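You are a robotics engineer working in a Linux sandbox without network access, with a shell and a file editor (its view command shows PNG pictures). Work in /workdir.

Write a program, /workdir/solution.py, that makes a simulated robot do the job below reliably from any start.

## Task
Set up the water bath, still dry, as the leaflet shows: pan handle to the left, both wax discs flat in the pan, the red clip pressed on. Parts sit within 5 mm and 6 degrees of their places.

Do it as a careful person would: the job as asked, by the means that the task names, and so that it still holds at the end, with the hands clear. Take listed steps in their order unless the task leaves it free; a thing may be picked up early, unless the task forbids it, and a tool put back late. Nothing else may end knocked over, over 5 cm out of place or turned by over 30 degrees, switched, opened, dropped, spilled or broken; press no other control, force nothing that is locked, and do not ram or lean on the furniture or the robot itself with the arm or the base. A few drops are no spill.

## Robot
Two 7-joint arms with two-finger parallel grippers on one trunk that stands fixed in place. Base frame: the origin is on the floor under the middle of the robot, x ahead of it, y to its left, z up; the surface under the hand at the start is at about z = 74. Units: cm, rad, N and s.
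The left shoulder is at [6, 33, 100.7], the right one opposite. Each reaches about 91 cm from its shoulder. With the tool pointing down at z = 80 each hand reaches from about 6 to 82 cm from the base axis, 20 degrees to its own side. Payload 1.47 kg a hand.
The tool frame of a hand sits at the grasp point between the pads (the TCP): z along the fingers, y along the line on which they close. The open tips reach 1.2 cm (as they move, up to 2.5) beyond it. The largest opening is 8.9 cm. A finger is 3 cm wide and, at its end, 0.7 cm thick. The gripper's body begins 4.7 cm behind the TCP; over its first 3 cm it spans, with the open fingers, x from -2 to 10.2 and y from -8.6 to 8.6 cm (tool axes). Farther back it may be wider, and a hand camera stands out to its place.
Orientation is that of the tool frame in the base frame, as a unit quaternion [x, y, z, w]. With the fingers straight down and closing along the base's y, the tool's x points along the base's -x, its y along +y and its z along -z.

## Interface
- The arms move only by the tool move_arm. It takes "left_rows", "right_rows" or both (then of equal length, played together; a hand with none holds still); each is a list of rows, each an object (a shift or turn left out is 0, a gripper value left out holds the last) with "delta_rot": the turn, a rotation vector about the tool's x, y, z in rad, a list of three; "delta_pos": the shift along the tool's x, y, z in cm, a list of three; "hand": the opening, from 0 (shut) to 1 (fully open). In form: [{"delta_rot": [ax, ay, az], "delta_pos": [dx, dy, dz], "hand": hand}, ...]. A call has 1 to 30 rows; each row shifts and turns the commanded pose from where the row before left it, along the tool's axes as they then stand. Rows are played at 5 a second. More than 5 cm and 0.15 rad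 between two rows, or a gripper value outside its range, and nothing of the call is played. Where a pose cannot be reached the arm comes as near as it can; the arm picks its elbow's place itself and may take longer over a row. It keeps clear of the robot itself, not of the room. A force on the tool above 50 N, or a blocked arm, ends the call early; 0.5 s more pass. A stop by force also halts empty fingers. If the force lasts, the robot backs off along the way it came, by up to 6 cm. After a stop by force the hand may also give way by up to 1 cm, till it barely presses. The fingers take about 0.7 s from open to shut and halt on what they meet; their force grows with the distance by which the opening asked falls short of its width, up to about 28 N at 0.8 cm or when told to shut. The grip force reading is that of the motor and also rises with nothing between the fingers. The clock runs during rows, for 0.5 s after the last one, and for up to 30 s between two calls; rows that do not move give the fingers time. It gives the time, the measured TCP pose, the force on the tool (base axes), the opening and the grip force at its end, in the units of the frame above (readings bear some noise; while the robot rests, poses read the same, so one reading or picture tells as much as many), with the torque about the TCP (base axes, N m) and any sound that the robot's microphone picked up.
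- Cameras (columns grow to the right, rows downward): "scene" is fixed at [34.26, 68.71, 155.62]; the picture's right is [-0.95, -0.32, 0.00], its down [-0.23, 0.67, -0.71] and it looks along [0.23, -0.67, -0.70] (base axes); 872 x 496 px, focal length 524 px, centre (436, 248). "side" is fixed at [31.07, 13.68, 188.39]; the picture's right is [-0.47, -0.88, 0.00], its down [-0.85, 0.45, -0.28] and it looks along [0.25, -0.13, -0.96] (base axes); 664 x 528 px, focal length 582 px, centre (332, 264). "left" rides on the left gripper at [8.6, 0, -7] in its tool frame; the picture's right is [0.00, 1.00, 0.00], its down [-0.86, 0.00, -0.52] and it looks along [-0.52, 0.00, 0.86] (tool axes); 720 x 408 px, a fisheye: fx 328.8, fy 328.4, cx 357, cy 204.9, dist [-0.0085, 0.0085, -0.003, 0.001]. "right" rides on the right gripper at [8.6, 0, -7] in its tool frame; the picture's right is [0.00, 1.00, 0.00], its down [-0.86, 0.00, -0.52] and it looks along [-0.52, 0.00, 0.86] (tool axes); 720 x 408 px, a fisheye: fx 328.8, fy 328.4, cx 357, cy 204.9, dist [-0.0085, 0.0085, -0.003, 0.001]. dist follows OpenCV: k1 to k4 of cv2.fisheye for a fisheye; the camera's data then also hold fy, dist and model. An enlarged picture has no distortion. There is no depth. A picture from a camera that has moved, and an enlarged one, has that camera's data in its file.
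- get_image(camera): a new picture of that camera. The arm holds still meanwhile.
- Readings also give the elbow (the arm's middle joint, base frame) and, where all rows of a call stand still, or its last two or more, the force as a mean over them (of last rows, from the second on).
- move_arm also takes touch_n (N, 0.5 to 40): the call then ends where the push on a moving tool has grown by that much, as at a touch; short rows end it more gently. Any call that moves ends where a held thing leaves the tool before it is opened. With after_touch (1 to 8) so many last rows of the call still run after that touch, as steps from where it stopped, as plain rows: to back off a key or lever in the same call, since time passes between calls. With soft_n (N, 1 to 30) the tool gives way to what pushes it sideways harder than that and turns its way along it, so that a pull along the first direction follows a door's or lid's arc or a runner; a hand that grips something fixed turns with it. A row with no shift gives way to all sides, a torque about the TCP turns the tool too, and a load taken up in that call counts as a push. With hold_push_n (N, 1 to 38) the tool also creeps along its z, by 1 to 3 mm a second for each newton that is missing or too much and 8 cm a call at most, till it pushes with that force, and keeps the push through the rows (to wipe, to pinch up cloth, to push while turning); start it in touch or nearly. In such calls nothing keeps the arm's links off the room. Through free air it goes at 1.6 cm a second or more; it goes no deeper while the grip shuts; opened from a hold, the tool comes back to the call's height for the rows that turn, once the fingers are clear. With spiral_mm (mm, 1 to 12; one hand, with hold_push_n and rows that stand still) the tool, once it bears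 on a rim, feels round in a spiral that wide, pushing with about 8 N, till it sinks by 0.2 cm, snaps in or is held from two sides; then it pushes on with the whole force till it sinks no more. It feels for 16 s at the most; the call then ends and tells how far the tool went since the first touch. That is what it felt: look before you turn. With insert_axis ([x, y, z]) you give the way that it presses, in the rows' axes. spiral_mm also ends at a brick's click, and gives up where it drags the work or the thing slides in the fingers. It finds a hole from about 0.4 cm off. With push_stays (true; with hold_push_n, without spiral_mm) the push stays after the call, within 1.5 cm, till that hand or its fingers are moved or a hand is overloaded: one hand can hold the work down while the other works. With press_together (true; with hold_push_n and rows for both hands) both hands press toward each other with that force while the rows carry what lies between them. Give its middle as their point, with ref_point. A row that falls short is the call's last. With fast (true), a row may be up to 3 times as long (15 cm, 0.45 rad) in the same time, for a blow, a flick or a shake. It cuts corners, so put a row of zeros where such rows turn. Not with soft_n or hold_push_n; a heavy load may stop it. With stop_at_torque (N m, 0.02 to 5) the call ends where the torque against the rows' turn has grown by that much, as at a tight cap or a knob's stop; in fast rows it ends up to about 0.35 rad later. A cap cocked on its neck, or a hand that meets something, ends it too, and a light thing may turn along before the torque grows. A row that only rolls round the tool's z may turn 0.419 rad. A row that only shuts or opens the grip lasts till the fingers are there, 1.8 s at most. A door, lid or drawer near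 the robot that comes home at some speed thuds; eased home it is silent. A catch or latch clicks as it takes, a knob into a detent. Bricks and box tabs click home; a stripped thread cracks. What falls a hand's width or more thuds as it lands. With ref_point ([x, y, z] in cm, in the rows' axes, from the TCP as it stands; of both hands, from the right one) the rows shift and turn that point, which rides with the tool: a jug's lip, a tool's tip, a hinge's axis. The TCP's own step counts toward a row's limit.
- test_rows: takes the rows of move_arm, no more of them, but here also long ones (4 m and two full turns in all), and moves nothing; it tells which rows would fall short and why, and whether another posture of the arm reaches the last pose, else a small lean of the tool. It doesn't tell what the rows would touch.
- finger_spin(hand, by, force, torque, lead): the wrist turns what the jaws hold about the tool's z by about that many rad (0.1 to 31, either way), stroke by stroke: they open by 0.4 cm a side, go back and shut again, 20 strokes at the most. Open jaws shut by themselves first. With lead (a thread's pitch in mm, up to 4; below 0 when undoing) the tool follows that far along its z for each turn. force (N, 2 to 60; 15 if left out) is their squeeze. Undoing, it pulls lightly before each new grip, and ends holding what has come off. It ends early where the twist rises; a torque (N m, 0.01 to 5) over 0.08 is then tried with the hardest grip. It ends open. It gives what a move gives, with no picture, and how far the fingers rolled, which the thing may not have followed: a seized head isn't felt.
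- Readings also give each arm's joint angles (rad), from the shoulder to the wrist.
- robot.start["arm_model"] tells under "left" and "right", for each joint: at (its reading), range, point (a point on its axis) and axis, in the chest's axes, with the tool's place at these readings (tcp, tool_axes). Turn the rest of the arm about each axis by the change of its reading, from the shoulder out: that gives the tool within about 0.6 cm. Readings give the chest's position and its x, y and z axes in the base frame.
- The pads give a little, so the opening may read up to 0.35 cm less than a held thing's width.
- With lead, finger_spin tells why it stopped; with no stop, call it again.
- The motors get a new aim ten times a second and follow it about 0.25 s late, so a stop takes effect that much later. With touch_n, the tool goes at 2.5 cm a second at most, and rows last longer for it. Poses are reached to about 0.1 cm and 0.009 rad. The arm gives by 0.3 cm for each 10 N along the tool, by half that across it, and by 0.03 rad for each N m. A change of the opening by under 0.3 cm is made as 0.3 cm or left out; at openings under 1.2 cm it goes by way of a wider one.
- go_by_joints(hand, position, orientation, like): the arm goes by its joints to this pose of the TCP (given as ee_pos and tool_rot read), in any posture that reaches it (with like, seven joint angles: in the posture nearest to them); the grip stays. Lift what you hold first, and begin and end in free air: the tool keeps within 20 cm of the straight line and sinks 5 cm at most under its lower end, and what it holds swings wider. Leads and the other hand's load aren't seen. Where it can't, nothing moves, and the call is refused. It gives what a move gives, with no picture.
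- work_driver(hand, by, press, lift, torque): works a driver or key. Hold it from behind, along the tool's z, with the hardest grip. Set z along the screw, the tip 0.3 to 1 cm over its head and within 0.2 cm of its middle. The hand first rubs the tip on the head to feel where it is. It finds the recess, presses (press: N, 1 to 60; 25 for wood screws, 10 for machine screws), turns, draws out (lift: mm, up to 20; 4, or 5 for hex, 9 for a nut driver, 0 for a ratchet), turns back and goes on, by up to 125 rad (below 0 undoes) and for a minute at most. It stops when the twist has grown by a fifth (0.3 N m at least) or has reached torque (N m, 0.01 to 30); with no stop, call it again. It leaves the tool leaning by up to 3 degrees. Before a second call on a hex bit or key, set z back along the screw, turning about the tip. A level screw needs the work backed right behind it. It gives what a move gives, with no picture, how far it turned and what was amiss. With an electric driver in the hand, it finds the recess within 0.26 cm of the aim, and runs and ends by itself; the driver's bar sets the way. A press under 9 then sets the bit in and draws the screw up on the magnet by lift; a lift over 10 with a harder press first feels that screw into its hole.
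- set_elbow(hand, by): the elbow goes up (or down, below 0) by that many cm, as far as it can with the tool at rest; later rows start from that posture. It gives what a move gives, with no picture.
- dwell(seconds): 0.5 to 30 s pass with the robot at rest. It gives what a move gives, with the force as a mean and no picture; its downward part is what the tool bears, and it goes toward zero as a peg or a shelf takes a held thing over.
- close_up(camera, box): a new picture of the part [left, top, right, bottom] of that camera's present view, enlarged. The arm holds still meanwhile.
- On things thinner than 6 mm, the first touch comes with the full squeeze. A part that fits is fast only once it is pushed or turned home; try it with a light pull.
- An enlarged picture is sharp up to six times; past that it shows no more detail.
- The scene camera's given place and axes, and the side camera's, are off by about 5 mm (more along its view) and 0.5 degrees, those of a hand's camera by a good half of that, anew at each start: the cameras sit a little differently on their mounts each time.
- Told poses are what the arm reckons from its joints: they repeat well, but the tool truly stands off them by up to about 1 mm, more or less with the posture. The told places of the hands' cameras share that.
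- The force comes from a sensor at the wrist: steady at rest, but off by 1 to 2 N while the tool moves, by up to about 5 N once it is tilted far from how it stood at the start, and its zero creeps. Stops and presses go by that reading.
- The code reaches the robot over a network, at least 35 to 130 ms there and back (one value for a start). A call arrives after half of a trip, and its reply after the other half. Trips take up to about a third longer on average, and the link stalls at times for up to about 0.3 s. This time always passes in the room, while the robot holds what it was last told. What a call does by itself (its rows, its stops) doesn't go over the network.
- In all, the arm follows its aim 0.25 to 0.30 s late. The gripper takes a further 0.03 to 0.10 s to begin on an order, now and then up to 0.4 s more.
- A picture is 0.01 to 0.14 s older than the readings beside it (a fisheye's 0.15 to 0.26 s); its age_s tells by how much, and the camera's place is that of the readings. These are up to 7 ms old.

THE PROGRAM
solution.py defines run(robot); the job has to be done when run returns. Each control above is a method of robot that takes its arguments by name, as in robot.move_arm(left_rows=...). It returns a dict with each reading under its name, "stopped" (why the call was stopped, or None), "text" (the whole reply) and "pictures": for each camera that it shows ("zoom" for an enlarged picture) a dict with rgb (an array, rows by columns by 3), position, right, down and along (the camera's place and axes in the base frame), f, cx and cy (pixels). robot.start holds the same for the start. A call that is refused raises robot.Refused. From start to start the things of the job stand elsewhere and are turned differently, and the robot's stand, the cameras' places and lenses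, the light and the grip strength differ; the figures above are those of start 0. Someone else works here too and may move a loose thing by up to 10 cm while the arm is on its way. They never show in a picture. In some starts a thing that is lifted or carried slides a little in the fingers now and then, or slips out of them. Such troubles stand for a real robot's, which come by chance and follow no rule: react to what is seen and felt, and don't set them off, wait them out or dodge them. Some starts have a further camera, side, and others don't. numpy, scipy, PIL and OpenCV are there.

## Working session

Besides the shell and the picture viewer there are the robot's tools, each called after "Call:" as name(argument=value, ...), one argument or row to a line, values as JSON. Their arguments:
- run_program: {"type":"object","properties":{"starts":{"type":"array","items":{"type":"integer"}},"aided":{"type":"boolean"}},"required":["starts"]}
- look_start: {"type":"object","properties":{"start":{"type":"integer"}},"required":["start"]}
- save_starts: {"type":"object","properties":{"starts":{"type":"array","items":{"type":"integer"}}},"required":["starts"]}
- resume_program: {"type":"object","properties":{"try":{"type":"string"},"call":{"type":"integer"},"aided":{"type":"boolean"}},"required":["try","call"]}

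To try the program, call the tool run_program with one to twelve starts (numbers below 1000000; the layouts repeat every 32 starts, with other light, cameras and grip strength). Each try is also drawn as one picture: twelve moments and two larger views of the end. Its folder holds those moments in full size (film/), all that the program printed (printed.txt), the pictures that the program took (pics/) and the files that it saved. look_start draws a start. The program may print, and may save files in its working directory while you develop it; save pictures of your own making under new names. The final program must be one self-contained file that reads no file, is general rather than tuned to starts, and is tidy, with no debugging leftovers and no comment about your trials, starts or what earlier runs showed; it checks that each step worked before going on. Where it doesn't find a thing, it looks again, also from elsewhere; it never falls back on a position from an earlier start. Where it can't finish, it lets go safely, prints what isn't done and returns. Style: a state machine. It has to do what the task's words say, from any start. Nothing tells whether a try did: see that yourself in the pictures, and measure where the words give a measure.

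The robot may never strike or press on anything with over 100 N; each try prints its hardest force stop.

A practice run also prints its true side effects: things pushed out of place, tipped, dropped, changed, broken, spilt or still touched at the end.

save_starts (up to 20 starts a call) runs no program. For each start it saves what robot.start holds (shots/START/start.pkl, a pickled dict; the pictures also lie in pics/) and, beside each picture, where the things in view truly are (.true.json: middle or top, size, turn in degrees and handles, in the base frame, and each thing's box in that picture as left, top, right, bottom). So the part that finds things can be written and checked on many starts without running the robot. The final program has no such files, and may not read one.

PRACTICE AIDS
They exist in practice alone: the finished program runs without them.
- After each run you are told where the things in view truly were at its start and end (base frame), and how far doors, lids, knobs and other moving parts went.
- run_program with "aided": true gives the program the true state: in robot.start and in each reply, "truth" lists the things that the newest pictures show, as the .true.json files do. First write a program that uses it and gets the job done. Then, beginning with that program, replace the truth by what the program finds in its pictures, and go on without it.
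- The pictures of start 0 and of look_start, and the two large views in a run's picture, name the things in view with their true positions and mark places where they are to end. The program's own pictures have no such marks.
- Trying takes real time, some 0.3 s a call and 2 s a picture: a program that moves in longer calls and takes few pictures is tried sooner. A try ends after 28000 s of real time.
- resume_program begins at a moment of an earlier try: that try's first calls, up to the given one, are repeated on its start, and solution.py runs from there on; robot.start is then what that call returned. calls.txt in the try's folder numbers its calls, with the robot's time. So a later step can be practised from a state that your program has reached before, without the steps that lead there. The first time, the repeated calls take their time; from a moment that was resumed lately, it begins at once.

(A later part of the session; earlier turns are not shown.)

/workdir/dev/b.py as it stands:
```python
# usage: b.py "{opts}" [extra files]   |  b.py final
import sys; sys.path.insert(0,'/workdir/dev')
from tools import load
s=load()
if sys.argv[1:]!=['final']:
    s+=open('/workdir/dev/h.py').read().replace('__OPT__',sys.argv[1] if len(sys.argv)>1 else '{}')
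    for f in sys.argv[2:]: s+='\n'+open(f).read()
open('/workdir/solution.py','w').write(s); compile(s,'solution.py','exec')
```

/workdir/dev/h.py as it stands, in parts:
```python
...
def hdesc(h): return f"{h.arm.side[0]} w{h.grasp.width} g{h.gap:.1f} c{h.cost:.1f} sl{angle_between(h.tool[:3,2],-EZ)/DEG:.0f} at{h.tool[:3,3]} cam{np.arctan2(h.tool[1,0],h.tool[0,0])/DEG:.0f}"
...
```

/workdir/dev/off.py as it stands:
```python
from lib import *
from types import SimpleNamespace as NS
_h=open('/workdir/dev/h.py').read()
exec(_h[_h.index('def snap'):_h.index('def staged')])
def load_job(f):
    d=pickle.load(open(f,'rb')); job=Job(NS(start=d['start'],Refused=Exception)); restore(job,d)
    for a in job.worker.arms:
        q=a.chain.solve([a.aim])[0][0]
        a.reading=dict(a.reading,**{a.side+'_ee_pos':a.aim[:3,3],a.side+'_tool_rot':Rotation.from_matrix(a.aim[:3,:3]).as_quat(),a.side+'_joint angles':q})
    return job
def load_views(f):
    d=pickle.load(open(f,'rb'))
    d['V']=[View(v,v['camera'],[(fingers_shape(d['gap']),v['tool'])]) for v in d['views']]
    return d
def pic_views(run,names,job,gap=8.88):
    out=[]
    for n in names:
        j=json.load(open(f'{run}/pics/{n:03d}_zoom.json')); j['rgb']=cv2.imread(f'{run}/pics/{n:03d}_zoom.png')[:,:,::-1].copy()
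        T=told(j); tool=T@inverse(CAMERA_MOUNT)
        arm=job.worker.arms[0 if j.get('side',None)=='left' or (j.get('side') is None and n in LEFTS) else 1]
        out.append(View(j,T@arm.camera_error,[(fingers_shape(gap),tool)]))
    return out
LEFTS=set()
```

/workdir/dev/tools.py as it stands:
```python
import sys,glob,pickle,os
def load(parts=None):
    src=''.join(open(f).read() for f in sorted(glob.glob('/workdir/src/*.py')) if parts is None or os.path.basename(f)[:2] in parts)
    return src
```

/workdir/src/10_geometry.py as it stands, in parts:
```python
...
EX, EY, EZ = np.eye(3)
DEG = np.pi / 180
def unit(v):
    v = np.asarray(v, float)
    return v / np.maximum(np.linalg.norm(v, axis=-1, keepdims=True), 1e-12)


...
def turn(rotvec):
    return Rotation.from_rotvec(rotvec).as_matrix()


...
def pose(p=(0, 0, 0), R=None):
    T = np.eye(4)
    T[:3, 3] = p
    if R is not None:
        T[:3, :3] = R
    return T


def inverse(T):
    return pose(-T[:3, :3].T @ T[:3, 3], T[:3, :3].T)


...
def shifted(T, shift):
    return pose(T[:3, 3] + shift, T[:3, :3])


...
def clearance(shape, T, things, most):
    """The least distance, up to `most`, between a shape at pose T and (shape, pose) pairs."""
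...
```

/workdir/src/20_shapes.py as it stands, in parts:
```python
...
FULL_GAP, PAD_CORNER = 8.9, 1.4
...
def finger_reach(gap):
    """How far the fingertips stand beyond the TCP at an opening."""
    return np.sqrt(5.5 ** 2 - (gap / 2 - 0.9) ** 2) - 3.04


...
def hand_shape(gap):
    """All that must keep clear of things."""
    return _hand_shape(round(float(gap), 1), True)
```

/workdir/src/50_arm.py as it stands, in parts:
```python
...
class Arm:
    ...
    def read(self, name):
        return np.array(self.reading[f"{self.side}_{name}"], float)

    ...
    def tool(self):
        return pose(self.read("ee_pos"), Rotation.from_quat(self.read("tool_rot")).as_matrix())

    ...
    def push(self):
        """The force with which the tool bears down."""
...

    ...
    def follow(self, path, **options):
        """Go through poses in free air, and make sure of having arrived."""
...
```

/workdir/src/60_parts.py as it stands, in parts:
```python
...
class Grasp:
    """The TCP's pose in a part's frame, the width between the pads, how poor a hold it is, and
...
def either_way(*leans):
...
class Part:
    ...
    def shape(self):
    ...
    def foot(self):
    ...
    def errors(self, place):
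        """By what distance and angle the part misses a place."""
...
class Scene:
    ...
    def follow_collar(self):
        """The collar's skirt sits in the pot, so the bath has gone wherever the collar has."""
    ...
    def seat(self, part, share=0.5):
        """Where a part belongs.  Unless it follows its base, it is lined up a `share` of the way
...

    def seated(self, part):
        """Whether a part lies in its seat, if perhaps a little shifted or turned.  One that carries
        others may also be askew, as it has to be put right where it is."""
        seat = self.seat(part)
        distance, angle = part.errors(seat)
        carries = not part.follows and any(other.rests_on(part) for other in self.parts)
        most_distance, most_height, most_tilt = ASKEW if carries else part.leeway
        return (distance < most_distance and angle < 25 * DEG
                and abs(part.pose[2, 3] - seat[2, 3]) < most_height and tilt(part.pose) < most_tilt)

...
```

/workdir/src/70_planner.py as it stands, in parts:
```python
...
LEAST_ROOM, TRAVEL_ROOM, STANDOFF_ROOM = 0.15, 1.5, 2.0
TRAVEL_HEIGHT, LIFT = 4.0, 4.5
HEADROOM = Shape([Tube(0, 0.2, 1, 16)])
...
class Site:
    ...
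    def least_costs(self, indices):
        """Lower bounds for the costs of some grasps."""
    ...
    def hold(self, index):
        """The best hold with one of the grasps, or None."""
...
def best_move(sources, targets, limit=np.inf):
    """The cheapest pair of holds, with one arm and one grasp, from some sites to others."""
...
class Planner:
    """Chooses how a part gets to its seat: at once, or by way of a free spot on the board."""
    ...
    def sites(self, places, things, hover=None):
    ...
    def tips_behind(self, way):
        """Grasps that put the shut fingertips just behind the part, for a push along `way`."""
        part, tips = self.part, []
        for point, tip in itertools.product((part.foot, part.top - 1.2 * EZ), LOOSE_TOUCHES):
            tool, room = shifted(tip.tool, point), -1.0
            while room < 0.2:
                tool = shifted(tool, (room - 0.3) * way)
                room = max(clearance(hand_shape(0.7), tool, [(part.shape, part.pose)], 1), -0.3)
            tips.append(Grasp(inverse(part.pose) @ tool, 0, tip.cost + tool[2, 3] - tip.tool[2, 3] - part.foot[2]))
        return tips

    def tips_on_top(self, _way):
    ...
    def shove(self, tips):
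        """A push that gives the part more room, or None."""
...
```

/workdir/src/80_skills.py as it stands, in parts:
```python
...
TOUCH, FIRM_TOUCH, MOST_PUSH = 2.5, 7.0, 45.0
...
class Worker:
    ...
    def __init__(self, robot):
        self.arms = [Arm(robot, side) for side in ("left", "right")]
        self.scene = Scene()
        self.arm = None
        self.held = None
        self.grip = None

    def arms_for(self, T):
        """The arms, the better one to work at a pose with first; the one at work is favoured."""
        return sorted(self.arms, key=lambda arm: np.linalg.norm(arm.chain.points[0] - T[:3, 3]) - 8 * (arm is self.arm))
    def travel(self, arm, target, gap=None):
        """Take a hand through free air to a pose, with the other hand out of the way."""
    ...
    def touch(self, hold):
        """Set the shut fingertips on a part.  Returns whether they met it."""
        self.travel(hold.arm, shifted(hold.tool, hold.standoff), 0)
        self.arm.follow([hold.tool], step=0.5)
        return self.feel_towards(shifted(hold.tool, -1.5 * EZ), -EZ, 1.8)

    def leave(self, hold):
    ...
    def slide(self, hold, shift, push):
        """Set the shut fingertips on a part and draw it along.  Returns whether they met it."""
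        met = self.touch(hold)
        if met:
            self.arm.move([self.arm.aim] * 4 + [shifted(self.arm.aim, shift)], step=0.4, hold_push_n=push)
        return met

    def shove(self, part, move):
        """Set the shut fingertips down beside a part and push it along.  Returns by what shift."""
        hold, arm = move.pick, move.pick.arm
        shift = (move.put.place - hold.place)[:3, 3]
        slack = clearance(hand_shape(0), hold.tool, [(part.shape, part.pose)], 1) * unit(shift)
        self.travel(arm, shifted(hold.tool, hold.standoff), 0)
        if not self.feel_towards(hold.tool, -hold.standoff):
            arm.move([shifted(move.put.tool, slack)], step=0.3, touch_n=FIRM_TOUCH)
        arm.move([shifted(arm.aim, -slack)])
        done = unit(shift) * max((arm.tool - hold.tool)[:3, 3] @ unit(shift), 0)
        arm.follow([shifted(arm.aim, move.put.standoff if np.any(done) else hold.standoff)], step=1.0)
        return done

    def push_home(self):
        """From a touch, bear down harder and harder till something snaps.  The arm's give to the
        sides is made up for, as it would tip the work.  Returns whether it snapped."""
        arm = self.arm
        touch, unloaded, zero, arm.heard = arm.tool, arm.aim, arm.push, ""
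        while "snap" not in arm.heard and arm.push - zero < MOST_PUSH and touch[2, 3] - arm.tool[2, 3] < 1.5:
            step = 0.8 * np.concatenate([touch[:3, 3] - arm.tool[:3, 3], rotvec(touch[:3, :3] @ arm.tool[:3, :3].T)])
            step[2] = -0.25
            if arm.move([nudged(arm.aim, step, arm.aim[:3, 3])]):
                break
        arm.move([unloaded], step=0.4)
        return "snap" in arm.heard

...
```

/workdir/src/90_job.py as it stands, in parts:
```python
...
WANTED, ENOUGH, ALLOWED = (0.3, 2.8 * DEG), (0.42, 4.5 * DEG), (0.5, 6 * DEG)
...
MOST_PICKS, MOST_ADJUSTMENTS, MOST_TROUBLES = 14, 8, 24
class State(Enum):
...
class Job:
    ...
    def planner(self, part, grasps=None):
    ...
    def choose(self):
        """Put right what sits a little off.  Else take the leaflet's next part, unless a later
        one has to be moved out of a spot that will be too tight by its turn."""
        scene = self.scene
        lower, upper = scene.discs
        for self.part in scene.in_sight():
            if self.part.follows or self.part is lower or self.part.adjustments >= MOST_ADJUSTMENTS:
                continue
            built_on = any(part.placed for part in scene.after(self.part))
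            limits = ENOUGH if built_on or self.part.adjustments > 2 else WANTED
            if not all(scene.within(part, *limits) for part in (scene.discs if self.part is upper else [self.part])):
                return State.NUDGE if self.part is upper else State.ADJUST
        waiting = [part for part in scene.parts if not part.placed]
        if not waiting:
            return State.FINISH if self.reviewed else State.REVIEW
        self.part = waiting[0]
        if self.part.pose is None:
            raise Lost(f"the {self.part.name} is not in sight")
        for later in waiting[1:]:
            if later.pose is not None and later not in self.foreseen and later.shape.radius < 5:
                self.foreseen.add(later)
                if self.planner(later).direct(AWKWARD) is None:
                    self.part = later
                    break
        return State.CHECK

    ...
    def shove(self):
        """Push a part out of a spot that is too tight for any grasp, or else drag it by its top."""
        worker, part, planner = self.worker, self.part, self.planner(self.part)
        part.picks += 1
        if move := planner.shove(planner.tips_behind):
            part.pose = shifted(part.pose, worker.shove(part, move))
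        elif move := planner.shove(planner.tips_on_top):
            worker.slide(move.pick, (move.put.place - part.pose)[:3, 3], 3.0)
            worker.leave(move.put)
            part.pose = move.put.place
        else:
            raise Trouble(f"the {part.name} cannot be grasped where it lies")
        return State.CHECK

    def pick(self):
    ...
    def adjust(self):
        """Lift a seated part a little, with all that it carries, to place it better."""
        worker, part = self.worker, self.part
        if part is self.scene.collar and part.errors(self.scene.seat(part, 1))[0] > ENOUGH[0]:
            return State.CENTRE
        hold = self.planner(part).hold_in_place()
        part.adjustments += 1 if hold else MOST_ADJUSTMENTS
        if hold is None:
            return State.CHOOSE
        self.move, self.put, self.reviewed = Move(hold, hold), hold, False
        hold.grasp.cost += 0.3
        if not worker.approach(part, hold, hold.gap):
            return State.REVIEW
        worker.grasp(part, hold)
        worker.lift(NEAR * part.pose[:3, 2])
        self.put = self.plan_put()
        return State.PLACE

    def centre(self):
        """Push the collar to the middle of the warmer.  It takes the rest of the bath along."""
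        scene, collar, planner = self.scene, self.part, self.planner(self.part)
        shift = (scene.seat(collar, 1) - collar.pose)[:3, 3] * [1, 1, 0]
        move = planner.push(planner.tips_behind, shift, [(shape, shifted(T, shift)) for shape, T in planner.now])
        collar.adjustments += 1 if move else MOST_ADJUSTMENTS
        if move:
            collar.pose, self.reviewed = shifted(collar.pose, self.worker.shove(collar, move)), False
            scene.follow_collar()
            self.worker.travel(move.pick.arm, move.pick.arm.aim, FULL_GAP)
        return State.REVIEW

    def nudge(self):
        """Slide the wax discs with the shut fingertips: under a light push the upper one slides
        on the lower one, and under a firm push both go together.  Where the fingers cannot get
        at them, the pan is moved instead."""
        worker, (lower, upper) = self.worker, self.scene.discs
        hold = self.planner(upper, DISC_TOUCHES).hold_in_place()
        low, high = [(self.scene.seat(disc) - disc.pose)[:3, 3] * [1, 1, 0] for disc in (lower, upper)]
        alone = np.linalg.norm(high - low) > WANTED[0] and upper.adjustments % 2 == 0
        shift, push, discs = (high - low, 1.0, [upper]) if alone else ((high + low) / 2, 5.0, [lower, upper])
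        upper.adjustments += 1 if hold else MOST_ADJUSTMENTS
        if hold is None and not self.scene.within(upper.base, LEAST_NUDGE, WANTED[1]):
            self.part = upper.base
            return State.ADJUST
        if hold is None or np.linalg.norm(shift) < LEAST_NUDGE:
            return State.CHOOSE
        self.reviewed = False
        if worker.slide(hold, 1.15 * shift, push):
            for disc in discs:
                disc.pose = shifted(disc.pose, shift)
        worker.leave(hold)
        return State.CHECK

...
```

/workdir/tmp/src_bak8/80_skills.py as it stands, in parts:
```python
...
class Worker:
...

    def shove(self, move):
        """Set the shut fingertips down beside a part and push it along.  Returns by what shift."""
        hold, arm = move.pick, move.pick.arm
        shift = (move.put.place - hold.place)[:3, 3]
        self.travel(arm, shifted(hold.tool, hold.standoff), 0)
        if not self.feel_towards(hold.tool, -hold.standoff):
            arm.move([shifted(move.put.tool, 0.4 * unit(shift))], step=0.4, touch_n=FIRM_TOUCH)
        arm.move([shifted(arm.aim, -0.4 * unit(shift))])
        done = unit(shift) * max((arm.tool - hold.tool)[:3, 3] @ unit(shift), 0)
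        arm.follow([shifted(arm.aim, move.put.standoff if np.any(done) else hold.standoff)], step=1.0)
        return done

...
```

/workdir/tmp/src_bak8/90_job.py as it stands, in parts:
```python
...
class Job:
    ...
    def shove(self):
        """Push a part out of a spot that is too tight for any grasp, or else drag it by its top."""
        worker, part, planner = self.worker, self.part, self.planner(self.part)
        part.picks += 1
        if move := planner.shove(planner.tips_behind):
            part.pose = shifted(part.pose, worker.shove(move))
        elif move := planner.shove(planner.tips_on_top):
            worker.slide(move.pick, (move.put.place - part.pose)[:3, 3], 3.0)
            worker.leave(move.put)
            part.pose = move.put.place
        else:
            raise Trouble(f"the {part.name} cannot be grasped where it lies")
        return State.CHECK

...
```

```bash
cd /workdir; sed -n 70,170p runs/053_start128/dev.txt | grep -v "CHOOSE\|glance\|stop:" | cut -c1-180; cat > tmp/a1.py <<'E'
import sys; sys.path.insert(0,'/workdir/dev')
from off import *
job=load_job('runs/053_start128/s444_CENTRE.pkl'); sc=job.scene; c=sc.collar
pl=job.planner(c); shift=(sc.seat(c,1)-c.pose)[:3,3]*[1,1,0]; print(shift)
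tips=pl.tips_behind(unit(shift))
p2=Planner(sc,pl.arms,c,tips)
for s in p2.sites([c.pose],pl.now,1.0):
    cs=s.least_costs(range(len(tips))); idx=np.flatnonzero(np.isfinite(cs))
    r=np.array([clearance(hand_shape(0),c.pose@tips[i].tool,pl.now,1) for i in idx])
    print(s.arm.side,len(idx),np.sort(r)[-8:].round(2),sum(s.hold(i) is not None for i in idx))
E
python3 tmp/a1.py
```

```text
#657 t1238 w403 cpu32 NUDGE upper wax disc
#657 t1238 w403 cpu32 NUDGE upper wax disc
#664 t1257 w421 cpu32 CHECK upper wax disc
  #671 inspect upper wax disc 0.85 [0.9  0.79] 248 d [ 0.07 -0.7  -0.09 -0.   -0.   -0.  ] at [63.13 -7.22 85.13] tilt 0.0 hd -176.9
  err [0.37 0.14 0.01] [0.4 0. ]
#671 t1269 w430 cpu33 NUDGE upper wax disc
#671 t1269 w430 cpu33 NUDGE upper wax disc
#678 t1287 w448 cpu34 CHECK upper wax disc
  #685 inspect upper wax disc 0.86 [0.92 0.8 ] 248 d [ 0.01 -0.67 -0.02 -0.   -0.   -0.  ] at [63.09 -7.19 85.11] tilt 0.0 hd -176.9
  err [ 0.34  0.1  -0.01] [0.35 0.  ]
#685 t1299 w457 cpu35 NUDGE upper wax disc
#685 t1299 w458 cpu36 CHECK clip
  #692 inspect pan 0.82 [0.81 0.82] 986 d [-0.08 -0.11  0.01  0.    0.    0.11] at [62.87 -6.82 83.18] tilt 0.0 hd -89.6
  #698 inspect clip 0.81 [0.8  0.82] 456 d [-0.08 -0.01  0.11  0.    0.    1.08] at [ 47.87 -31.69  75.4 ] tilt 0.0 hd -102.3
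#698 t1321 w475 cpu38 PLAN clip
  plan True 0.1 r w2.36 g4.0 c0.1 sl0 at[ 47.66 -32.63  78.45] cam78 -> r w2.36 g3.1 c0.0 sl0 at[ 62.9  -11.45  94.88] cam90
#698 t1321 w475 cpu38 PICK clip
  #708 measure_grip clip 0.83 [0.83] 155 d [-0.   -0.01 -0.13 -0.35 -0.18  0.16] at [ 47.88 -31.69  79.82] tilt 0.5 hd -102.4
#708 t1336 w490 cpu38 CARRY clip
  #712 measure_grip clip 0.81 [0.81] 155 d [-0.    0.    0.    0.   -0.01 -0.  ] at [ 62.8  -10.5   94.94] tilt 0.2 hd -89.5
#715 t1345 w503 cpu39 ALIGN clip
  #722 watch clip 0.8 [0.84 0.75] 351 d [ 0.06  0.11  0.11 -0.45 -0.16 -0.17] spread 0.024 [array([ 63.,  18., 108.]), array([ 48.,  14., 108.])]
  #722 watch pan 0.83 [0.84 0.82] 510 d [ 0.08  0.18  0.06 -0.   -0.   -0.15] spread 0.019 
#723 t1360 w523 cpu40 PLACE clip
#739 t1384 w571 cpu40 CHECK clip
  #745 inspect clip 0.87 [0.86 0.88] 422 d [-0.12 -0.07  0.08 -2.8  -1.46 -0.05] at [ 62.77 -10.49  91.95] tilt 2.9 hd -90.2
  err [ 0.12 -0.21  0.08] [0.25 2.92]
#745 t1394 w579 cpu41 PRESS clip
#763 t1417 w634 cpu41 REVIEW clip
  #769 inspect collar 0.83 [0.77 0.89] 330 d [-0.06 -0.12 -0.08 -0.    0.   -0.33] at [62.98 -6.52 86.45] tilt 0.0 hd 89.7
  #776 inspect pan 0.83 [0.83 0.83] 878 d [-0.11  0.07 -0.05  0.    0.   -0.8 ] at [62.82 -6.76 83.17] tilt 0.0 hd -90.6
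  #782 inspect upper wax disc 0.8 [0.83 0.77] 251 d [0.01 0.14 0.1  0.   0.   0.  ] at [63.06 -7.17 85.2 ] tilt 0.0 hd -176.9
  #788 inspect clip 0.88 [0.86 0.89] 399 d [ 0.02 -0.01 -0.01 -0.   -0.    0.44] at [ 62.81 -10.45  91.81] tilt 0.0 hd -90.2
#788 t1458 w668 cpu45 CHECK thermometer
  #794 inspect thermometer 0.74 [0.68 0.8 ] 364 d [-0.09 -0.02  0.09  0.79  0.88 -0.88] at [ 56.63 -22.76  77.25] tilt 90.3 hd 49.9
#794 t1471 w677 cpu46 PLAN thermometer
  plan True 2.4 r w3.78 g5.4 c1.0 sl36 at[ 57.16 -23.5   78.68] cam143 -> r w3.78 g4.5 c0.7 sl55 at[ 63.18 -11.02  95.89] cam-75
#794 t1471 w678 cpu46 PICK thermometer
  #804 measure_grip thermometer 0.84 [0.84] 154 d [ 0.06  0.    0.01  0.12  0.14 -0.17] at [ 58.7  -25.61  82.1 ] tilt 90.1 hd 48.5
#804 t1486 w691 cpu47 CARRY thermometer
  #808 measure_grip thermometer 0.89 [0.89] 154 d [ 0.    0.   -0.01  0.02  0.04 -0.03] at [ 62.84  -9.65 103.06] tilt 0.2 hd 104.8
#811 t1499 w706 cpu48 ALIGN thermometer
  #820 watch thermometer 0.78 [0.8  0.77] 308 d [0.02 0.02 0.06 0.89 0.06 0.  ] spread 0.020 [array([ 63.,  15., 110.]), array([ 53.,   7., 108.])]
  #820 watch clip 0.8 [0.83 0.78] 426 d [ 0.06  0.1   0.06  0.   -0.    0.05] spread 0.021 
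#821 t1516 w727 cpu48 PLACE thermometer
#827 t1535 w751 cpu49 CHECK thermometer
  #833 inspect thermometer 0.78 [0.82 0.75] 229 d [-0.12 -0.09 -0.03 -0.07 -0.07 -0.  ] at [62.82 -9.61 95.02] tilt 0.0 hd 104.7
  err [ 0.11 -0.08 -0.03] [0.14 0.  ]
#833 t1547 w760 cpu49 REVIEW thermometer
  #839 inspect collar 0.89 [0.92 0.86] 323 d [ 0.    0.01 -0.04  0.    0.    0.01] at [62.98 -6.51 86.41] tilt 0.0 hd 89.7
  #845 inspect pan 0.81 [0.8  0.81] 860 d [ 0.   -0.04 -0.04 -0.   -0.    0.06] at [62.83 -6.8  83.13] tilt 0.0 hd -90.5
  #851 inspect upper wax disc 0.77 [0.8  0.74] 250 d [ 0.01  0.01  0.05  0.   -0.   -0.  ] at [63.07 -7.17 85.25] tilt 0.0 hd -176.9
  #857 inspect thermometer 0.77 [0.82 0.74] 228 d [ 0.03  0.05  0.08  0.   -0.   -0.  ] at [62.83 -9.6  95.06] tilt 0.0 hd -90.5
#857 t1590 w794 cpu53 FINISH thermometer
  * FINAL pot:0.81/0.2 tri:0.42/0.2 col:0.11/0.2 pan:0.19/0.4 low:0.42/0.1 upp:0.35/0.0 cli:0.00/0.0 the:0.10/0.0
end #860 t1600 w799
[-0.496 -2.303  0.   ]
left 108 [1. 1. 1. 1. 1. 1. 1. 1.] 23
right 130 [1. 1. 1. 1. 1. 1. 1. 1.] 33
```

```bash
cd /workdir; cat > tmp/a1.py <<'E'
import sys; sys.path.insert(0,'/workdir/dev')
from off import *
job=load_job('runs/053_start128/s444_CENTRE.pkl'); sc=job.scene; c=sc.collar
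pl=job.planner(c); shift=(sc.seat(c,1)-c.pose)[:3,3]*[1,1,0]; print(shift)
things=[(shape, shifted(T, shift)) for shape, T in pl.now]
print(pl.push(pl.tips_behind,shift,things))
p2=Planner(sc,pl.arms,c,pl.tips_behind(unit(shift)))
move=best_move(p2.sites([c.pose], pl.now, 1.0), p2.sites([shifted(c.pose, shift)], things, 1.0))
print(move and (move.pick.tool.round(2),move.pick.standoff,[clearance(hand_shape(0), shifted(move.pick.tool, share * shift), things, 1) for share in np.linspace(0,1,8)]))
E
python3 tmp/a1.py; for f in runs/04[3-6]_start*/dev.txt; do if grep -q NUDGE $f; then echo $f; grep -A3 "NUDGE" $f | grep "stop\|inspect upper" | cut -c1-130; fi; done | head -70;  awk '/^[0-9]/{p=($1>=660 && $1<=665)} p' runs/053_start128/joints.txt | cut -c1-190; grep -n "" runs/053_start128/joints.txt | sed -n 1p
```

```text
[-0.496 -2.303  0.   ]
None
(array([[ 1.  , -0.  ,  0.  , 63.79],
       [ 0.  , -1.  , -0.  , -3.41],
       [-0.  , -0.  , -1.  , 90.86],
       [ 0.  ,  0.  ,  0.  ,  1.  ]]), array([-0. ,  0. ,  4.5]), [np.float64(-0.3313832061765374), np.float64(-0.3082274659908537), np.float64(-0.06389394667702808), np.float64(0.11348928216607403), np.float64(0.44844713144103576), np.float64(0.7641118161585503), 1, np.float64(0.833948054149598)])
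runs/045_start100/dev.txt
   #306 move_arm stop: stopped in row 7 (left hand): touch [] [-0.4  0.5  1. ]
  #316 inspect upper wax disc 0.81 [0.84 0.78] 235 d [-0.07 -0.02 -0.02 -0.    0.   -0.  ] at [62.88  2.86 85.16] tilt 0.0 hd 29.8
runs/045_start101/dev.txt
   #275 move_arm stop: stopped in row 6 (left hand): touch [] [0.1 0.1 0.6]
  #286 inspect upper wax disc 0.87 [0.86 0.87] 242 d [-0.07  0.02 -0.   -0.   -0.    0.  ] at [63.18  3.01 85.13] tilt 0.0 hd 104.
runs/045_start102/dev.txt
   #355 move_arm stop: stopped in row 8 (left hand): touch [] [0.2 0.2 1.1]
  #366 inspect upper wax disc 0.82 [0.79 0.86] 240 d [ 0.06  0.03 -0.11  0.   -0.    0.  ] at [67.78 13.29 85.18] tilt 0.0 hd 119.
   #370 move_arm stop: stopped in row 7 (left hand): touch [] [0.3 0.  0.7]
  #381 inspect upper wax disc 0.83 [0.83 0.83] 239 d [0.09 0.02 0.06 0.   0.   0.  ] at [68.08 13.05 85.24] tilt 0.0 hd 119.9
runs/045_start96/dev.txt
runs/045_start97/dev.txt
   #358 move_arm stop: stopped in row 8 (left hand): touch [] [ 0.4 -0.4  1. ]
  #368 inspect upper wax disc 0.87 [0.86 0.87] 244 d [ 0.06  0.09 -0.01 -0.    0.   -0.  ] at [63.03  8.22 85.12] tilt 0.0 hd -90.
runs/045_start98/dev.txt
   #285 move_arm stop: stopped in row 7 (left hand): touch [] [-0.1  0.2  0.8]
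  #296 inspect upper wax disc 0.79 [0.76 0.81] 228 d [-0.02  0.04  0.05  0.    0.    0.  ] at [67.47  7.97 85.2 ] tilt 0.0 hd -135
   #299 move_arm stop: stopped in row 8 (left hand): touch [] [-0.2  0.2  0.7]
  #310 inspect upper wax disc 0.76 [0.79 0.73] 238 d [-0.01  0.03 -0.04 -0.    0.    0.  ] at [67.78  7.97 85.17] tilt 0.0 hd -135
runs/045_start99/dev.txt
   #279 move_arm stop: stopped in row 7 (left hand): touch [] [1.  0.3 0.5]
  #291 inspect upper wax disc 0.84 [0.84 0.83] 231 d [-0.12  0.06  0.03  0.   -0.   -0.  ] at [63.11  3.11 85.17] tilt 0.0 hd 89.8
runs/046_start104/dev.txt
   #304 move_arm stop: stopped in row 8 (left hand): touch [] [ 0.8 -0.7  1. ]
  #314 inspect upper wax disc 0.86 [0.89 0.83] 248 d [-0.06  0.01 -0.08 -0.    0.   -0.  ] at [62.95  2.93 85.06] tilt 0.0 hd 30.0
runs/046_start105/dev.txt
   #327 move_arm stop: stopped in row 7 (left hand): touch [] [-0.7 -0.8  1.4]
  #337 inspect upper wax disc 0.73 [0.76 0.69] 232 d [ 0.21 -0.32  0.02  0.   -0.    0.  ] at [63.37  2.56 85.19] tilt 0.0 hd -14.
   #340 move_arm stop: stopped in row 7 (left hand): touch [] [-0.4 -0.8  1.6]
  #350 inspect upper wax disc 0.81 [0.83 0.79] 228 d [-0.03 -0.06  0.02  0.   -0.    0.  ] at [63.2   2.69 85.21] tilt 0.0 hd -14.
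   #353 move_arm stop: stopped in row 8 (left hand): touch [] [-0.2 -0.9  1.7]
  #364 inspect upper wax disc 0.88 [0.85 0.91] 246 d [ 0.18 -0.31 -0.01 -0.   -0.    0.  ] at [63.18  2.67 85.2 ] tilt 0.0 hd -14.
runs/046_start107/dev.txt
   #333 move_arm stop: stopped in row 8 (left hand): touch [] [0.2 0.8 0.8]
  #344 inspect upper wax disc 0.86 [0.83 0.89] 240 d [ 0.08  0.01 -0.02 -0.    0.    0.  ] at [62.92  3.18 85.19] tilt 0.0 hd 45.0
runs/046_start108/dev.txt
runs/046_start110/dev.txt
   #617 move_arm stop: stopped in row 8 (left hand): touch [] [ 0.2 -0.1  1. ]
  #628 inspect upper wax disc 0.83 [0.84 0.83] 244 d [ 0.05  0.21 -0.03 -0.   -0.   -0.  ] at [63.32  3.35 85.17] tilt 0.0 hd -44.
   #631 move_arm stop: stopped in row 8 (left hand): touch [] [ 0.1 -0.1  1. ]
  #642 inspect upper wax disc 0.83 [0.81 0.84] 238 d [-0.01  0.07  0.01  0.   -0.    0.  ] at [63.11  3.2  85.18] tilt 0.0 hd -44.
runs/046_start112/dev.txt
   #286 move_arm stop: stopped in row 7 (left hand): touch [] [-0.5  0.   1.1]
  #297 inspect upper wax disc 0.84 [0.89 0.79] 250 d [ 0.31 -0.06  0.07 -0.    0.    0.  ] at [63.39  2.6  85.22] tilt 0.0 hd -14.
   #300 move_arm stop: stopped in row 7 (left hand): touch [] [-0.3  0.1  1.1]
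  #310 inspect upper wax disc 0.87 [0.91 0.84] 247 d [ 0.05  0.   -0.06  0.   -0.   -0.  ] at [63.26  2.62 85.15] tilt 0.0 hd -14.
runs/046_start129/dev.txt
   #383 move_arm stop: stopped in row 7 (left hand): touch [] [ 0.  -0.1  0.2]
  #394 inspect upper wax disc 0.8 [0.79 0.81] 246 d [-0.1   0.03  0.01  0.   -0.    0.  ] at [62.99  8.   85.15] tilt 0.0 hd -89.6
runs/046_start130/dev.txt
   #291 move_arm stop: stopped in row 8 (left hand): touch [] [-0.1 -0.3  0.9]
  #302 inspect upper wax disc 0.8 [0.76 0.84] 239 d [-0.   -0.06 -0.   -0.   -0.   -0.  ] at [68.05  8.09 85.12] tilt 0.0 hd 75.2
660 right 63.14 -7.24 89.11 0.726 -0.688 0.0 0.0 0.466 0.602 -0.056 1.426 0.037 1.115 1.92 24.79 -23.89 121.9 0.0 -0.4 0.4 1.5
661 right 63.02 -6.42 89.16 0.726 -0.688 0.0 0.0 0.476 0.609 -0.054 1.41 0.035 1.122 1.932 24.9 -23.58 121.7 0.0 -0.3 0.2 0.9
   miss [-0.04  0.02  0.05] [0. 0. 0.]
662 right 63.02 -6.47 89.96 0.726 -0.688 0.0 0.0 0.476 0.602 -0.056 1.4 0.035 1.14 1.932 24.7 -23.69 121.9 0.0 -0.6 0.3 0.7
   miss [-0.04 -0.03  0.05] [0. 0. 0.]
664 right 63.12 -7.23 95.76 0.726 -0.688 0.001 -0.001 0.466 0.56 -0.061 1.299 0.035 1.283 1.922 24.01 -24.29 122.71 0.0 -0.8 0.1 0.7
   miss [-0.01 -0.01  0.06] [ 0.   -0.16 -0.07]
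665 right 62.84 -6.14 100.47 0.855 -0.494 0.137 0.08 0.604 0.564 -0.07 1.189 -0.284 1.405 1.642 22.7 -21.89 122.69 8.87 -0.5 0.1 0.5
   miss [ 0.   -0.01  0.01] [-0.26 -0.05 -0.05]
1:423 left 62.5 -7.2 102.59 0.856 -0.492 0.136 0.08 0.202 0.627 0.581 1.19 -0.227 1.117 -0.332 25.71 25.98 121.89 8.87 0.5 0.3 1.0
```

```bash
cd /workdir; python3 - <<'E'
import sys; sys.path.insert(0,'dev'); from ed import sub
sub('70','''            tool, room = shifted(tip.tool, point), -1.0
            while room < 0.2:
                tool = shifted(tool, (room - 0.3) * way)
                room = max(clearance(hand_shape(0.7), tool, [(part.shape, part.pose)], 1), -0.3)
            tips.append(Grasp(inverse(part.pose) @ tool, 0, tip.cost + tool[2, 3] - tip.tool[2, 3] - part.foot[2]))
        return tips
''','''            behind = part.shape.radius + 5
            while behind > 0:
                tool = shifted(tip.tool, point - behind * way)
                room = clearance(hand_shape(0.7), tool, [(part.shape, part.pose)], 3)
                if room < 0.35:
                    tips.append(Grasp(inverse(part.pose) @ tool, 0, tip.cost + point[2] - part.foot[2]))
                    break
                behind -= room - 0.25
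        return tips
''')
sub('80','''        self.arm.follow([hold.tool], step=0.5)
        return self.feel_towards''','''        self.arm.follow([hold.tool], step=0.5)
        self.unloaded = self.arm.push
        return self.feel_towards''')
sub('80','''        self.grip = None

''','''        self.grip = None
        self.unloaded = 0.0

''')
sub('80','''            self.arm.move([self.arm.aim] * 4 + [shifted(self.arm.aim, shift)], step=0.4, hold_push_n=push)
''','''            path = [self.arm.aim] * 4 + [shifted(self.arm.aim, shift)]
            self.arm.move(path, step=0.4, hold_push_n=push + max(self.unloaded, 0))
''')
sub('80','''        touch, unloaded, zero, arm.heard = arm.tool, arm.aim, arm.push, ""
        while "snap" not in arm.heard and arm.push - zero < MOST_PUSH and touch[2, 3] - arm.tool[2, 3] < 1.5:''','''        touch, first_aim, arm.heard = arm.tool, arm.aim, ""
        while "snap" not in arm.heard and arm.push - self.unloaded < MOST_PUSH and touch[2, 3] - arm.tool[2, 3] < 1.5:''')
sub('80','arm.move([unloaded], step=0.4)','arm.move([first_aim], step=0.4)')
sub('60','''    def seated(self, part):''','''    def way_to_seat(self, part, share=0.5):
        return (self.seat(part, share) - part.pose)[:3, 3] * [1, 1, 0]

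    def seated(self, part):''')
sub('90','''        if part is self.scene.collar and part.errors(self.scene.seat(part, 1))[0] > ENOUGH[0]:
            return State.CENTRE
''','')
sub('90','''            built_on = any(''','''            if self.part is scene.collar and any(np.linalg.norm(scene.way_to_seat(part, 1)) > ENOUGH[0]
                                                 for part in (scene.pot, scene.collar)):
                return State.CENTRE
            built_on = any(''')
sub('90','''        """Push the collar to the middle of the warmer.  It takes the rest of the bath along."""
        scene, collar, planner = self.scene, self.part, self.planner(self.part)
        shift = (scene.seat(collar, 1) - collar.pose)[:3, 3] * [1, 1, 0]
''','''        """Push the collar to the middle of the warmer.  The pot comes along, a little behind it."""
        scene, collar, planner = self.scene, self.part, self.planner(self.part)
        shift = scene.way_to_seat(collar, 1) + 0.12 * unit(scene.way_to_seat(scene.pot, 1))
''')
sub('90','''        low, high = [(self.scene.seat(disc) - disc.pose)[:3, 3] * [1, 1, 0] for disc in (lower, upper)]
''','''        low, high = self.scene.way_to_seat(lower), self.scene.way_to_seat(upper)
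''')
E
cat > tmp/a1.py <<'E'
import sys,time; sys.path.insert(0,'/workdir/dev')
from off import *
exec(open('dev/h.py').read().split('def hdesc')[1].split('\n')[0].join(['def hdesc','']))
job=load_job('runs/053_start128/s444_CENTRE.pkl'); sc=job.scene; c=sc.collar
for a in range(0,360,45):
  for L in (0.6,2.5):
    pl=job.planner(c); shift=L*np.array([np.cos(a*DEG),np.sin(a*DEG),0]); t=time.time()
    things=[(shape, shifted(T, shift)) for shape, T in pl.now]
    m=pl.push(pl.tips_behind,shift,things)
    print(a,L,round(time.time()-t,1),m and (round(m.cost,1),hdesc(m.pick),(m.pick.tool[:3,3]+finger_reach(0)*m.pick.tool[:3,2]-c.pose[:3,3]).round(1)))
E
python3 tmp/a1.py
```

```text
0 0.6 0.9 (np.float64(0.1), 'l w0 g0.7 c0.0 sl0 at[54.097 -4.685 89.345] cam0', array([-9.4,  0. ,  0.5]))
0 2.5 0.7 (np.float64(0.1), 'l w0 g0.7 c0.0 sl0 at[54.097 -4.685 89.345] cam0', array([-9.4,  0. ,  0.5]))
45 0.6 1.4 (np.float64(0.1), 'r w0 g0.7 c0.1 sl0 at[ 56.659 -11.543  89.345] cam0', array([-6.9, -6.9,  0.5]))
45 2.5 1.5 (np.float64(0.1), 'r w0 g0.7 c0.1 sl0 at[ 56.659 -11.543  89.345] cam0', array([-6.9, -6.9,  0.5]))
90 0.6 1.4 (np.float64(0.0), 'r w0 g0.7 c0.0 sl0 at[ 63.517 -14.348  89.345] cam30', array([-0. , -9.7,  0.5]))
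90 2.5 1.4 (np.float64(0.0), 'r w0 g0.7 c0.0 sl0 at[ 63.517 -14.348  89.345] cam30', array([-0. , -9.7,  0.5]))
135 0.6 1.4 (np.float64(0.9), 'r w0 g0.7 c0.5 sl0 at[ 70.314 -11.483  89.345] cam-60', array([ 6.8, -6.8,  0.5]))
135 2.5 1.4 (np.float64(0.7), 'r w0 g0.7 c0.5 sl0 at[ 70.314 -11.483  89.345] cam-60', array([ 6.8, -6.8,  0.5]))
180 0.6 0.7 (np.float64(1.5), 'r w0 g0.7 c0.0 sl15 at[72.479 -4.685 89.6  ] cam0', array([9.6, 0. , 0.8]))
180 2.5 0.7 (np.float64(1.5), 'r w0 g0.7 c0.0 sl15 at[72.479 -4.685 89.6  ] cam0', array([9.6, 0. , 0.8]))
225 0.6 1.4 (np.float64(1.5), 'l w0 g0.7 c0.0 sl15 at[70.442  1.602 89.6  ] cam0', array([7.5, 6.3, 0.8]))
225 2.5 1.4 (np.float64(1.5), 'l w0 g0.7 c0.0 sl15 at[70.442  1.602 89.6  ] cam0', array([7.5, 6.3, 0.8]))
270 0.6 1.7 None
270 2.5 1.7 None
315 0.6 1.4 (np.float64(0.2), 'l w0 g0.7 c0.1 sl0 at[56.667  2.164 89.345] cam0', array([-6.8,  6.8,  0.5]))
315 2.5 1.4 (np.float64(0.2), 'l w0 g0.7 c0.1 sl0 at[56.667  2.164 89.345] cam0', array([-6.8,  6.8,  0.5]))
```

```bash
cd /workdir; python3 - <<'E'
import sys; sys.path.insert(0,'dev'); from ed import sub
sub('90','''        """Push the collar to the middle of the warmer.  The pot comes along, a little behind it."""
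        scene, collar, planner = self.scene, self.part, self.planner(self.part)
        shift = scene.way_to_seat(collar, 1) + 0.12 * unit(scene.way_to_seat(scene.pot, 1))
        move = planner.push(planner.tips_behind, shift, [(shape, shifted(T, shift)) for shape, T in planner.now])
        collar.adjustments += 1 if move else MOST_ADJUSTMENTS
        if move:
            collar.pose, self.reviewed = shifted(collar.pose, self.worker.shove(collar, move)), False
            scene.follow_collar()
            self.worker.travel(move.pick.arm, move.pick.arm.aim, FULL_GAP)
        return State.REVIEW
''','''        """Push the collar to the middle of the warmer, or aslant towards it where the handle is in
        the way.  The pot comes along, a little behind it."""
        worker, scene, collar, planner = self.worker, self.scene, self.part, self.planner(self.part)
        way = scene.way_to_seat(collar, 1) + 0.12 * unit(scene.way_to_seat(scene.pot, 1))
        collar.adjustments += 1
        for slant in either_way(25 * DEG, 45 * DEG):
            shift = np.cos(slant) * turn(slant * EZ) @ way
            move = planner.push(planner.tips_behind, shift, [(shape, shifted(T, shift)) for shape, T in planner.now])
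            if move:
                collar.pose = shifted(collar.pose, worker.shove(collar, move))
                scene.follow_collar()
                return State.REVIEW
        collar.adjustments = MOST_ADJUSTMENTS
        return State.CHOOSE
''')
E
python3 dev/b.py "{'resume':'/workdir/runs/052_start128/s422_REVIEW.pkl'}"
```

```text
(no output)
```

Call:
resume_program(
  try="052_start128",
  call=422,
)

```text
start 128: the program ran to its end; ended at 1371 s after 322 calls; force stops 0; side effects: none; picture: runs/054_start128/film.png
truly, at the start (base frame, cm): enamel pot middle [67.9, 28.0, 78.3], turned 167.0 degrees; trivet middle [50.5, 28.6, 76.1], turned 93.0 degrees; steam collar middle [71.1, -41.2, 76.7], turned -77.0 degrees; melting pan middle [53.5, -40.2, 80.4], turned -83.0 degrees; wax disc middle [49.2, 10.5, 76.1], turned -114.0 degrees; wax disc middle [62.2, 10.4, 76.1], turned 8.0 degrees; dial thermometer middle [54.1, -20.8, 77.2], turned 48.0 degrees; thermometer clip middle [62.6, -22.7, 76.4], turned -18.0 degrees; wax warmer middle [62.4, -7.0, 78.2], turned -90.0 degrees; yellow work board middle [62.0, -7.0, 76.9], turned -90.0 degrees
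truly, at the end (base frame, cm): enamel pot middle [62.8, -6.6, 84.1], turned 89.0 degrees; trivet middle [61.5, -6.3, 82.3], turned 149.0 degrees; steam collar middle [62.9, -6.8, 87.8], turned -91.0 degrees; melting pan middle [63.1, -2.0, 88.2], turned -91.0 degrees; wax disc middle [63.1, -6.8, 84.3], turned -159.0 degrees; wax disc middle [63.1, -6.8, 85.9], turned 102.0 degrees; dial thermometer middle [63.0, -9.7, 91.7], turned 11.0 degrees; thermometer clip middle [63.0, -10.6, 92.8], turned -91.0 degrees
The water bath is set up.
```

```bash
cd /workdir; grep -v "CHOOSE\|glance\|measure_grip\|watch" runs/054_start128/dev.txt | cut -c1-160 | head -70; tail -3 runs/054_start128/dev.txt
```

```text
#422 t0 w0 cpu0 REVIEW upper wax disc
  #430 inspect collar 0.65 [0.74 0.57] 439 d [ 0.76  2.78  0.02  0.   -0.   -0.62] at [63.51 -4.68 86.45] tilt 0.0 hd 89.4
  #437 inspect pan 0.76 [0.76 0.76] 945 d [ 0.09  0.72  0.01 -0.   -0.   -1.5 ] at [63.54 -4.38 83.17] tilt 0.0 hd -91.4
  #444 inspect upper wax disc 0.75 [0.74 0.75] 250 d [ 0.   0.4  0.   0.  -0.   0. ] at [63.49 -5.11 85.27] tilt 0.0 hd -179.9
#444 t837 w29 cpu6 CENTRE collar
#450 t855 w52 cpu9 REVIEW collar
  #457 inspect collar 0.87 [0.89 0.85] 304 d [ 0.09  0.41  0.08 -0.    0.   -1.41] at [62.22 -6.1  86.53] tilt 0.0 hd 88.0
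  #465 inspect pan 0.73 [0.73 0.74] 955 d [-0.2  -0.23 -0.01 -0.   -0.   -1.07] at [62.28 -5.83 83.16] tilt 0.0 hd -92.5
  #471 inspect upper wax disc 0.87 [0.88 0.85] 252 d [-0.2  -0.23 -0.05 -0.    0.   -0.  ] at [62.24 -6.56 85.22] tilt 0.0 hd -179.9
#471 t888 w80 cpu12 CENTRE collar
#477 t904 w96 cpu13 REVIEW collar
  #484 inspect collar 0.9 [0.91 0.88] 307 d [-0.51  0.68 -0.01  0.   -0.    0.87] at [62.59 -6.4  86.52] tilt 0.0 hd 88.9
  #490 inspect pan 0.78 [0.76 0.81] 981 d [ 0.04 -0.17  0.07  0.    0.    0.89] at [62.74 -6.46 83.23] tilt 0.0 hd -91.6
  #497 inspect upper wax disc 0.82 [0.84 0.8 ] 250 d [-0.   -0.19  0.04  0.   -0.   -0.  ] at [62.65 -7.2  85.26] tilt 0.0 hd -179.9
#497 t930 w118 cpu16 CENTRE collar
#503 t945 w133 cpu17 REVIEW collar
  #510 inspect collar 0.88 [0.89 0.88] 333 d [-0.21  0.23 -0.04 -0.    0.   -0.21] at [62.87 -6.84 86.48] tilt 0.0 hd 88.7
  #516 inspect pan 0.79 [0.81 0.78] 949 d [-0.07 -0.02 -0.03 -0.   -0.    0.12] at [62.75 -6.57 83.2 ] tilt 0.0 hd -91.5
  #523 inspect upper wax disc 0.85 [0.87 0.84] 250 d [-0.03  0.02 -0.01 -0.    0.   -0.  ] at [62.7  -7.27 85.25] tilt 0.0 hd -179.9
#523 t974 w157 cpu20 ADJUST pan
#532 t997 w177 cpu21 PLACE pan
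   #536 move_arm stop: stopped in row 10 (right hand): touch [] [-0.5 -0.4 -1. ]
#539 t1008 w194 cpu22 REVIEW pan
  #546 inspect collar 0.82 [0.86 0.78] 318 d [-0.09 -0.11 -0.03 -0.    0.    0.14] at [62.78 -6.95 86.45] tilt 0.0 hd 88.8
  #553 inspect pan 0.8 [0.8  0.81] 1052 d [-0.03 -0.03 -0.03 -0.18  0.43 -0.84] at [62.93 -6.96 83.15] tilt 0.0 hd -91.3
  #559 inspect upper wax disc 0.85 [0.85 0.86] 251 d [-0.07 -0.06 -0.04 -0.18  0.43  0.  ] at [62.83 -7.7  85.18] tilt 0.0 hd -178.9
#559 t1040 w220 cpu25 NUDGE upper wax disc
   #562 move_arm stop: stopped in row 8 (right hand): touch [] [-0.2 -0.2  1.2]
#566 t1056 w239 cpu25 CHECK upper wax disc
  #573 inspect upper wax disc 0.84 [0.87 0.81] 249 d [-0.11  0.1  -0.1  -0.   -0.    0.  ] at [62.63 -6.8  85.08] tilt 0.0 hd -178.9
  err [-0.17 -0.35 -0.02] [0.39 0.  ]
#573 t1068 w249 cpu27 NUDGE upper wax disc
   #576 move_arm stop: stopped in row 7 (right hand): touch [] [-0.7  0.   1.1]
#580 t1086 w266 cpu27 CHECK upper wax disc
  #586 inspect upper wax disc 0.86 [0.87 0.85] 248 d [ 0.03  0.08  0.04  0.   -0.   -0.  ] at [62.97 -6.86 85.13] tilt 0.0 hd -178.9
  err [-0.11 -0.01  0.03] [0.12 0.  ]
#586 t1096 w275 cpu29 CHECK clip
  #592 inspect pan 0.76 [0.78 0.74] 994 d [-0.01  0.01 -0.02  0.   -0.   -0.01] at [62.92 -6.95 83.13] tilt 0.0 hd -91.3
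  #598 inspect clip 0.83 [0.85 0.82] 453 d [-0.05 -0.02  0.14 -0.    0.    1.36] at [ 47.9  -31.7   75.43] tilt 0.0 hd -102.0
#598 t1119 w291 cpu31 PLAN clip
  plan True 0.1 r w2.36 g4.0 c0.1 sl0 at[ 47.7  -32.64  78.48] cam78 -> r w2.36 g3.1 c0.0 sl0 at[ 62.81 -11.58  94.83] cam89
#598 t1119 w291 cpu31 PICK clip
#608 t1134 w303 cpu32 CARRY clip
#614 t1142 w315 cpu33 ALIGN clip
#622 t1158 w334 cpu34 PLACE clip
   #623 move_arm stop: stopped in row 28 (right hand): touch [] [-0.5 -0.1  1.4]
#626 t1168 w347 cpu34 CHECK clip
  #633 inspect clip 0.88 [0.88 0.89] 420 d [-0.08 -0.12  0.1  -0.27  0.13  1.  ] at [ 62.86 -10.6   91.95] tilt 0.0 hd -90.6
  err [ 0.08 -0.05  0.1 ] [0.14 0.94]
#633 t1178 w354 cpu34 PRESS clip
   #637 move_arm stop: stopped in row 6 (right hand): touch [] [-0.5  0.1  1.5]
   #647 move_arm stop:  ['heard: snap'] [-1.  -3.2 29.6]
#653 t1204 w390 cpu35 REVIEW clip
  #659 inspect collar 0.86 [0.84 0.88] 323 d [ 0.02  0.05 -0.02  0.    0.    0.11] at [62.81 -6.9  86.42] tilt 0.0 hd 88.9
  #665 inspect pan 0.82 [0.82 0.81] 866 d [-0.07 -0.06 -0.04  0.    0.    0.63] at [62.94 -6.91 83.16] tilt 0.0 hd -90.9
  #671 inspect upper wax disc 0.89 [0.89 0.89] 246 d [ 0.01  0.02  0.02 -0.   -0.   -0.  ] at [62.98 -6.84 85.14] tilt 0.0 hd -178.9
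  #677 inspect clip 0.86 [0.87 0.85] 468 d [ 0.02 -0.01  0.01 -0.    0.   -0.23] at [ 62.9  -10.59  91.82] tilt 0.0 hd -91.1
#677 t1242 w417 cpu38 CHECK thermometer
  #683 inspect thermometer 0.7 [0.81 0.61] 327 d [-0.08 -0.03  0.1   0.53  0.58 -1.02] at [ 56.64 -22.78  77.26] tilt 89.9 hd 46.8
#683 t1252 w424 cpu39 PLAN thermometer
  plan True 2.4 r w3.78 g5.4 c1.0 sl36 at[ 57.16 -23.51  78.69] cam143 -> r w3.78 g4.5 c0.7 sl55 at[62.22 -8.49 95.89] cam119
#683 t1252 w425 cpu40 PICK thermometer
#695 t1274 w441 cpu41 CARRY thermometer
#701 t1285 w452 cpu41 ALIGN thermometer
#702 t1286 w453 cpu41 PLACE thermometer
   #705 move_arm stop: stopped in row 6 (right hand): touch [] [-0.1  0.2  1.7]
#708 t1305 w473 cpu41 CHECK thermometer
  #715 inspect thermometer 0.82 [0.83 0.82] 229 d [-0.09 -0.05 -0.    0.06  0.41 -0.  ] at [62.9  -9.84 95.01] tilt 0.0 hd -61.1
  err [ 0.06 -0.04 -0.  ] [0.08 0.  ]
#715 t1319 w482 cpu42 REVIEW thermometer
#742 t1366 w515 cpu46 FINISH thermometer
  * FINAL pot:0.27/0.2 tri:0.14/0.2 col:0.14/1.0 pan:0.06/0.3 low:0.12/0.5 upp:0.14/0.0 cli:0.00/0.0 the:0.03/0.0
end #744 t1371 w517
```

```bash
cd /workdir; python3 - <<'E'
import sys; sys.path.insert(0,'dev'); from ed import sub
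sub('70','''        """Grasps that put the shut fingertips just behind the part, for a push along `way`."""''','''        """Grasps that put the shut fingertips a run-up behind the part, for a push along `way`."""''')
sub('70','''                tool = shifted(tip.tool, point - behind * way)
                room = clearance(hand_shape(0.7), tool, [(part.shape, part.pose)], 3)
                if room < 0.35:
                    tips.append(Grasp(inverse(part.pose) @ tool, 0, tip.cost + point[2] - part.foot[2]))
                    break
                behind -= room - 0.25
''','''                room = clearance(hand_shape(0), shifted(tip.tool, point - behind * way), [(part.shape, part.pose)], 3)
                if room < 0:
                    tool = shifted(tip.tool, point - (behind + RUN_UP) * way)
                    tips.append(Grasp(inverse(part.pose) @ tool, 0, tip.cost + point[2] - part.foot[2]))
                    break
                behind -= room + 0.05
''')
sub('70','TRAVEL_HEIGHT, LIFT = 4.0, 4.5','TRAVEL_HEIGHT, LIFT, RUN_UP = 4.0, 4.5, 0.65')
sub('80','''    def shove(self, part, move):''','''    def shove(self, move):''')
sub('80','''        slack = clearance(hand_shape(0), hold.tool, [(part.shape, part.pose)], 1) * unit(shift)
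''','')
sub('80','''            arm.move([shifted(move.put.tool, slack)], step=0.3, touch_n=FIRM_TOUCH)
        arm.move([shifted(arm.aim, -slack)])
''','''            arm.move([shifted(move.put.tool, RUN_UP * unit(shift))], step=0.3, touch_n=FIRM_TOUCH)
        arm.move([shifted(arm.aim, -RUN_UP * unit(shift))])
''')
sub('90','worker.shove(part, move))','worker.shove(move))')
sub('90','worker.shove(collar, move))','worker.shove(move))')
E
python3 dev/b.py "{'resume':'/workdir/runs/052_start128/s422_REVIEW.pkl','until':('CHECK','clip')}"
```

```text
(no output)
```

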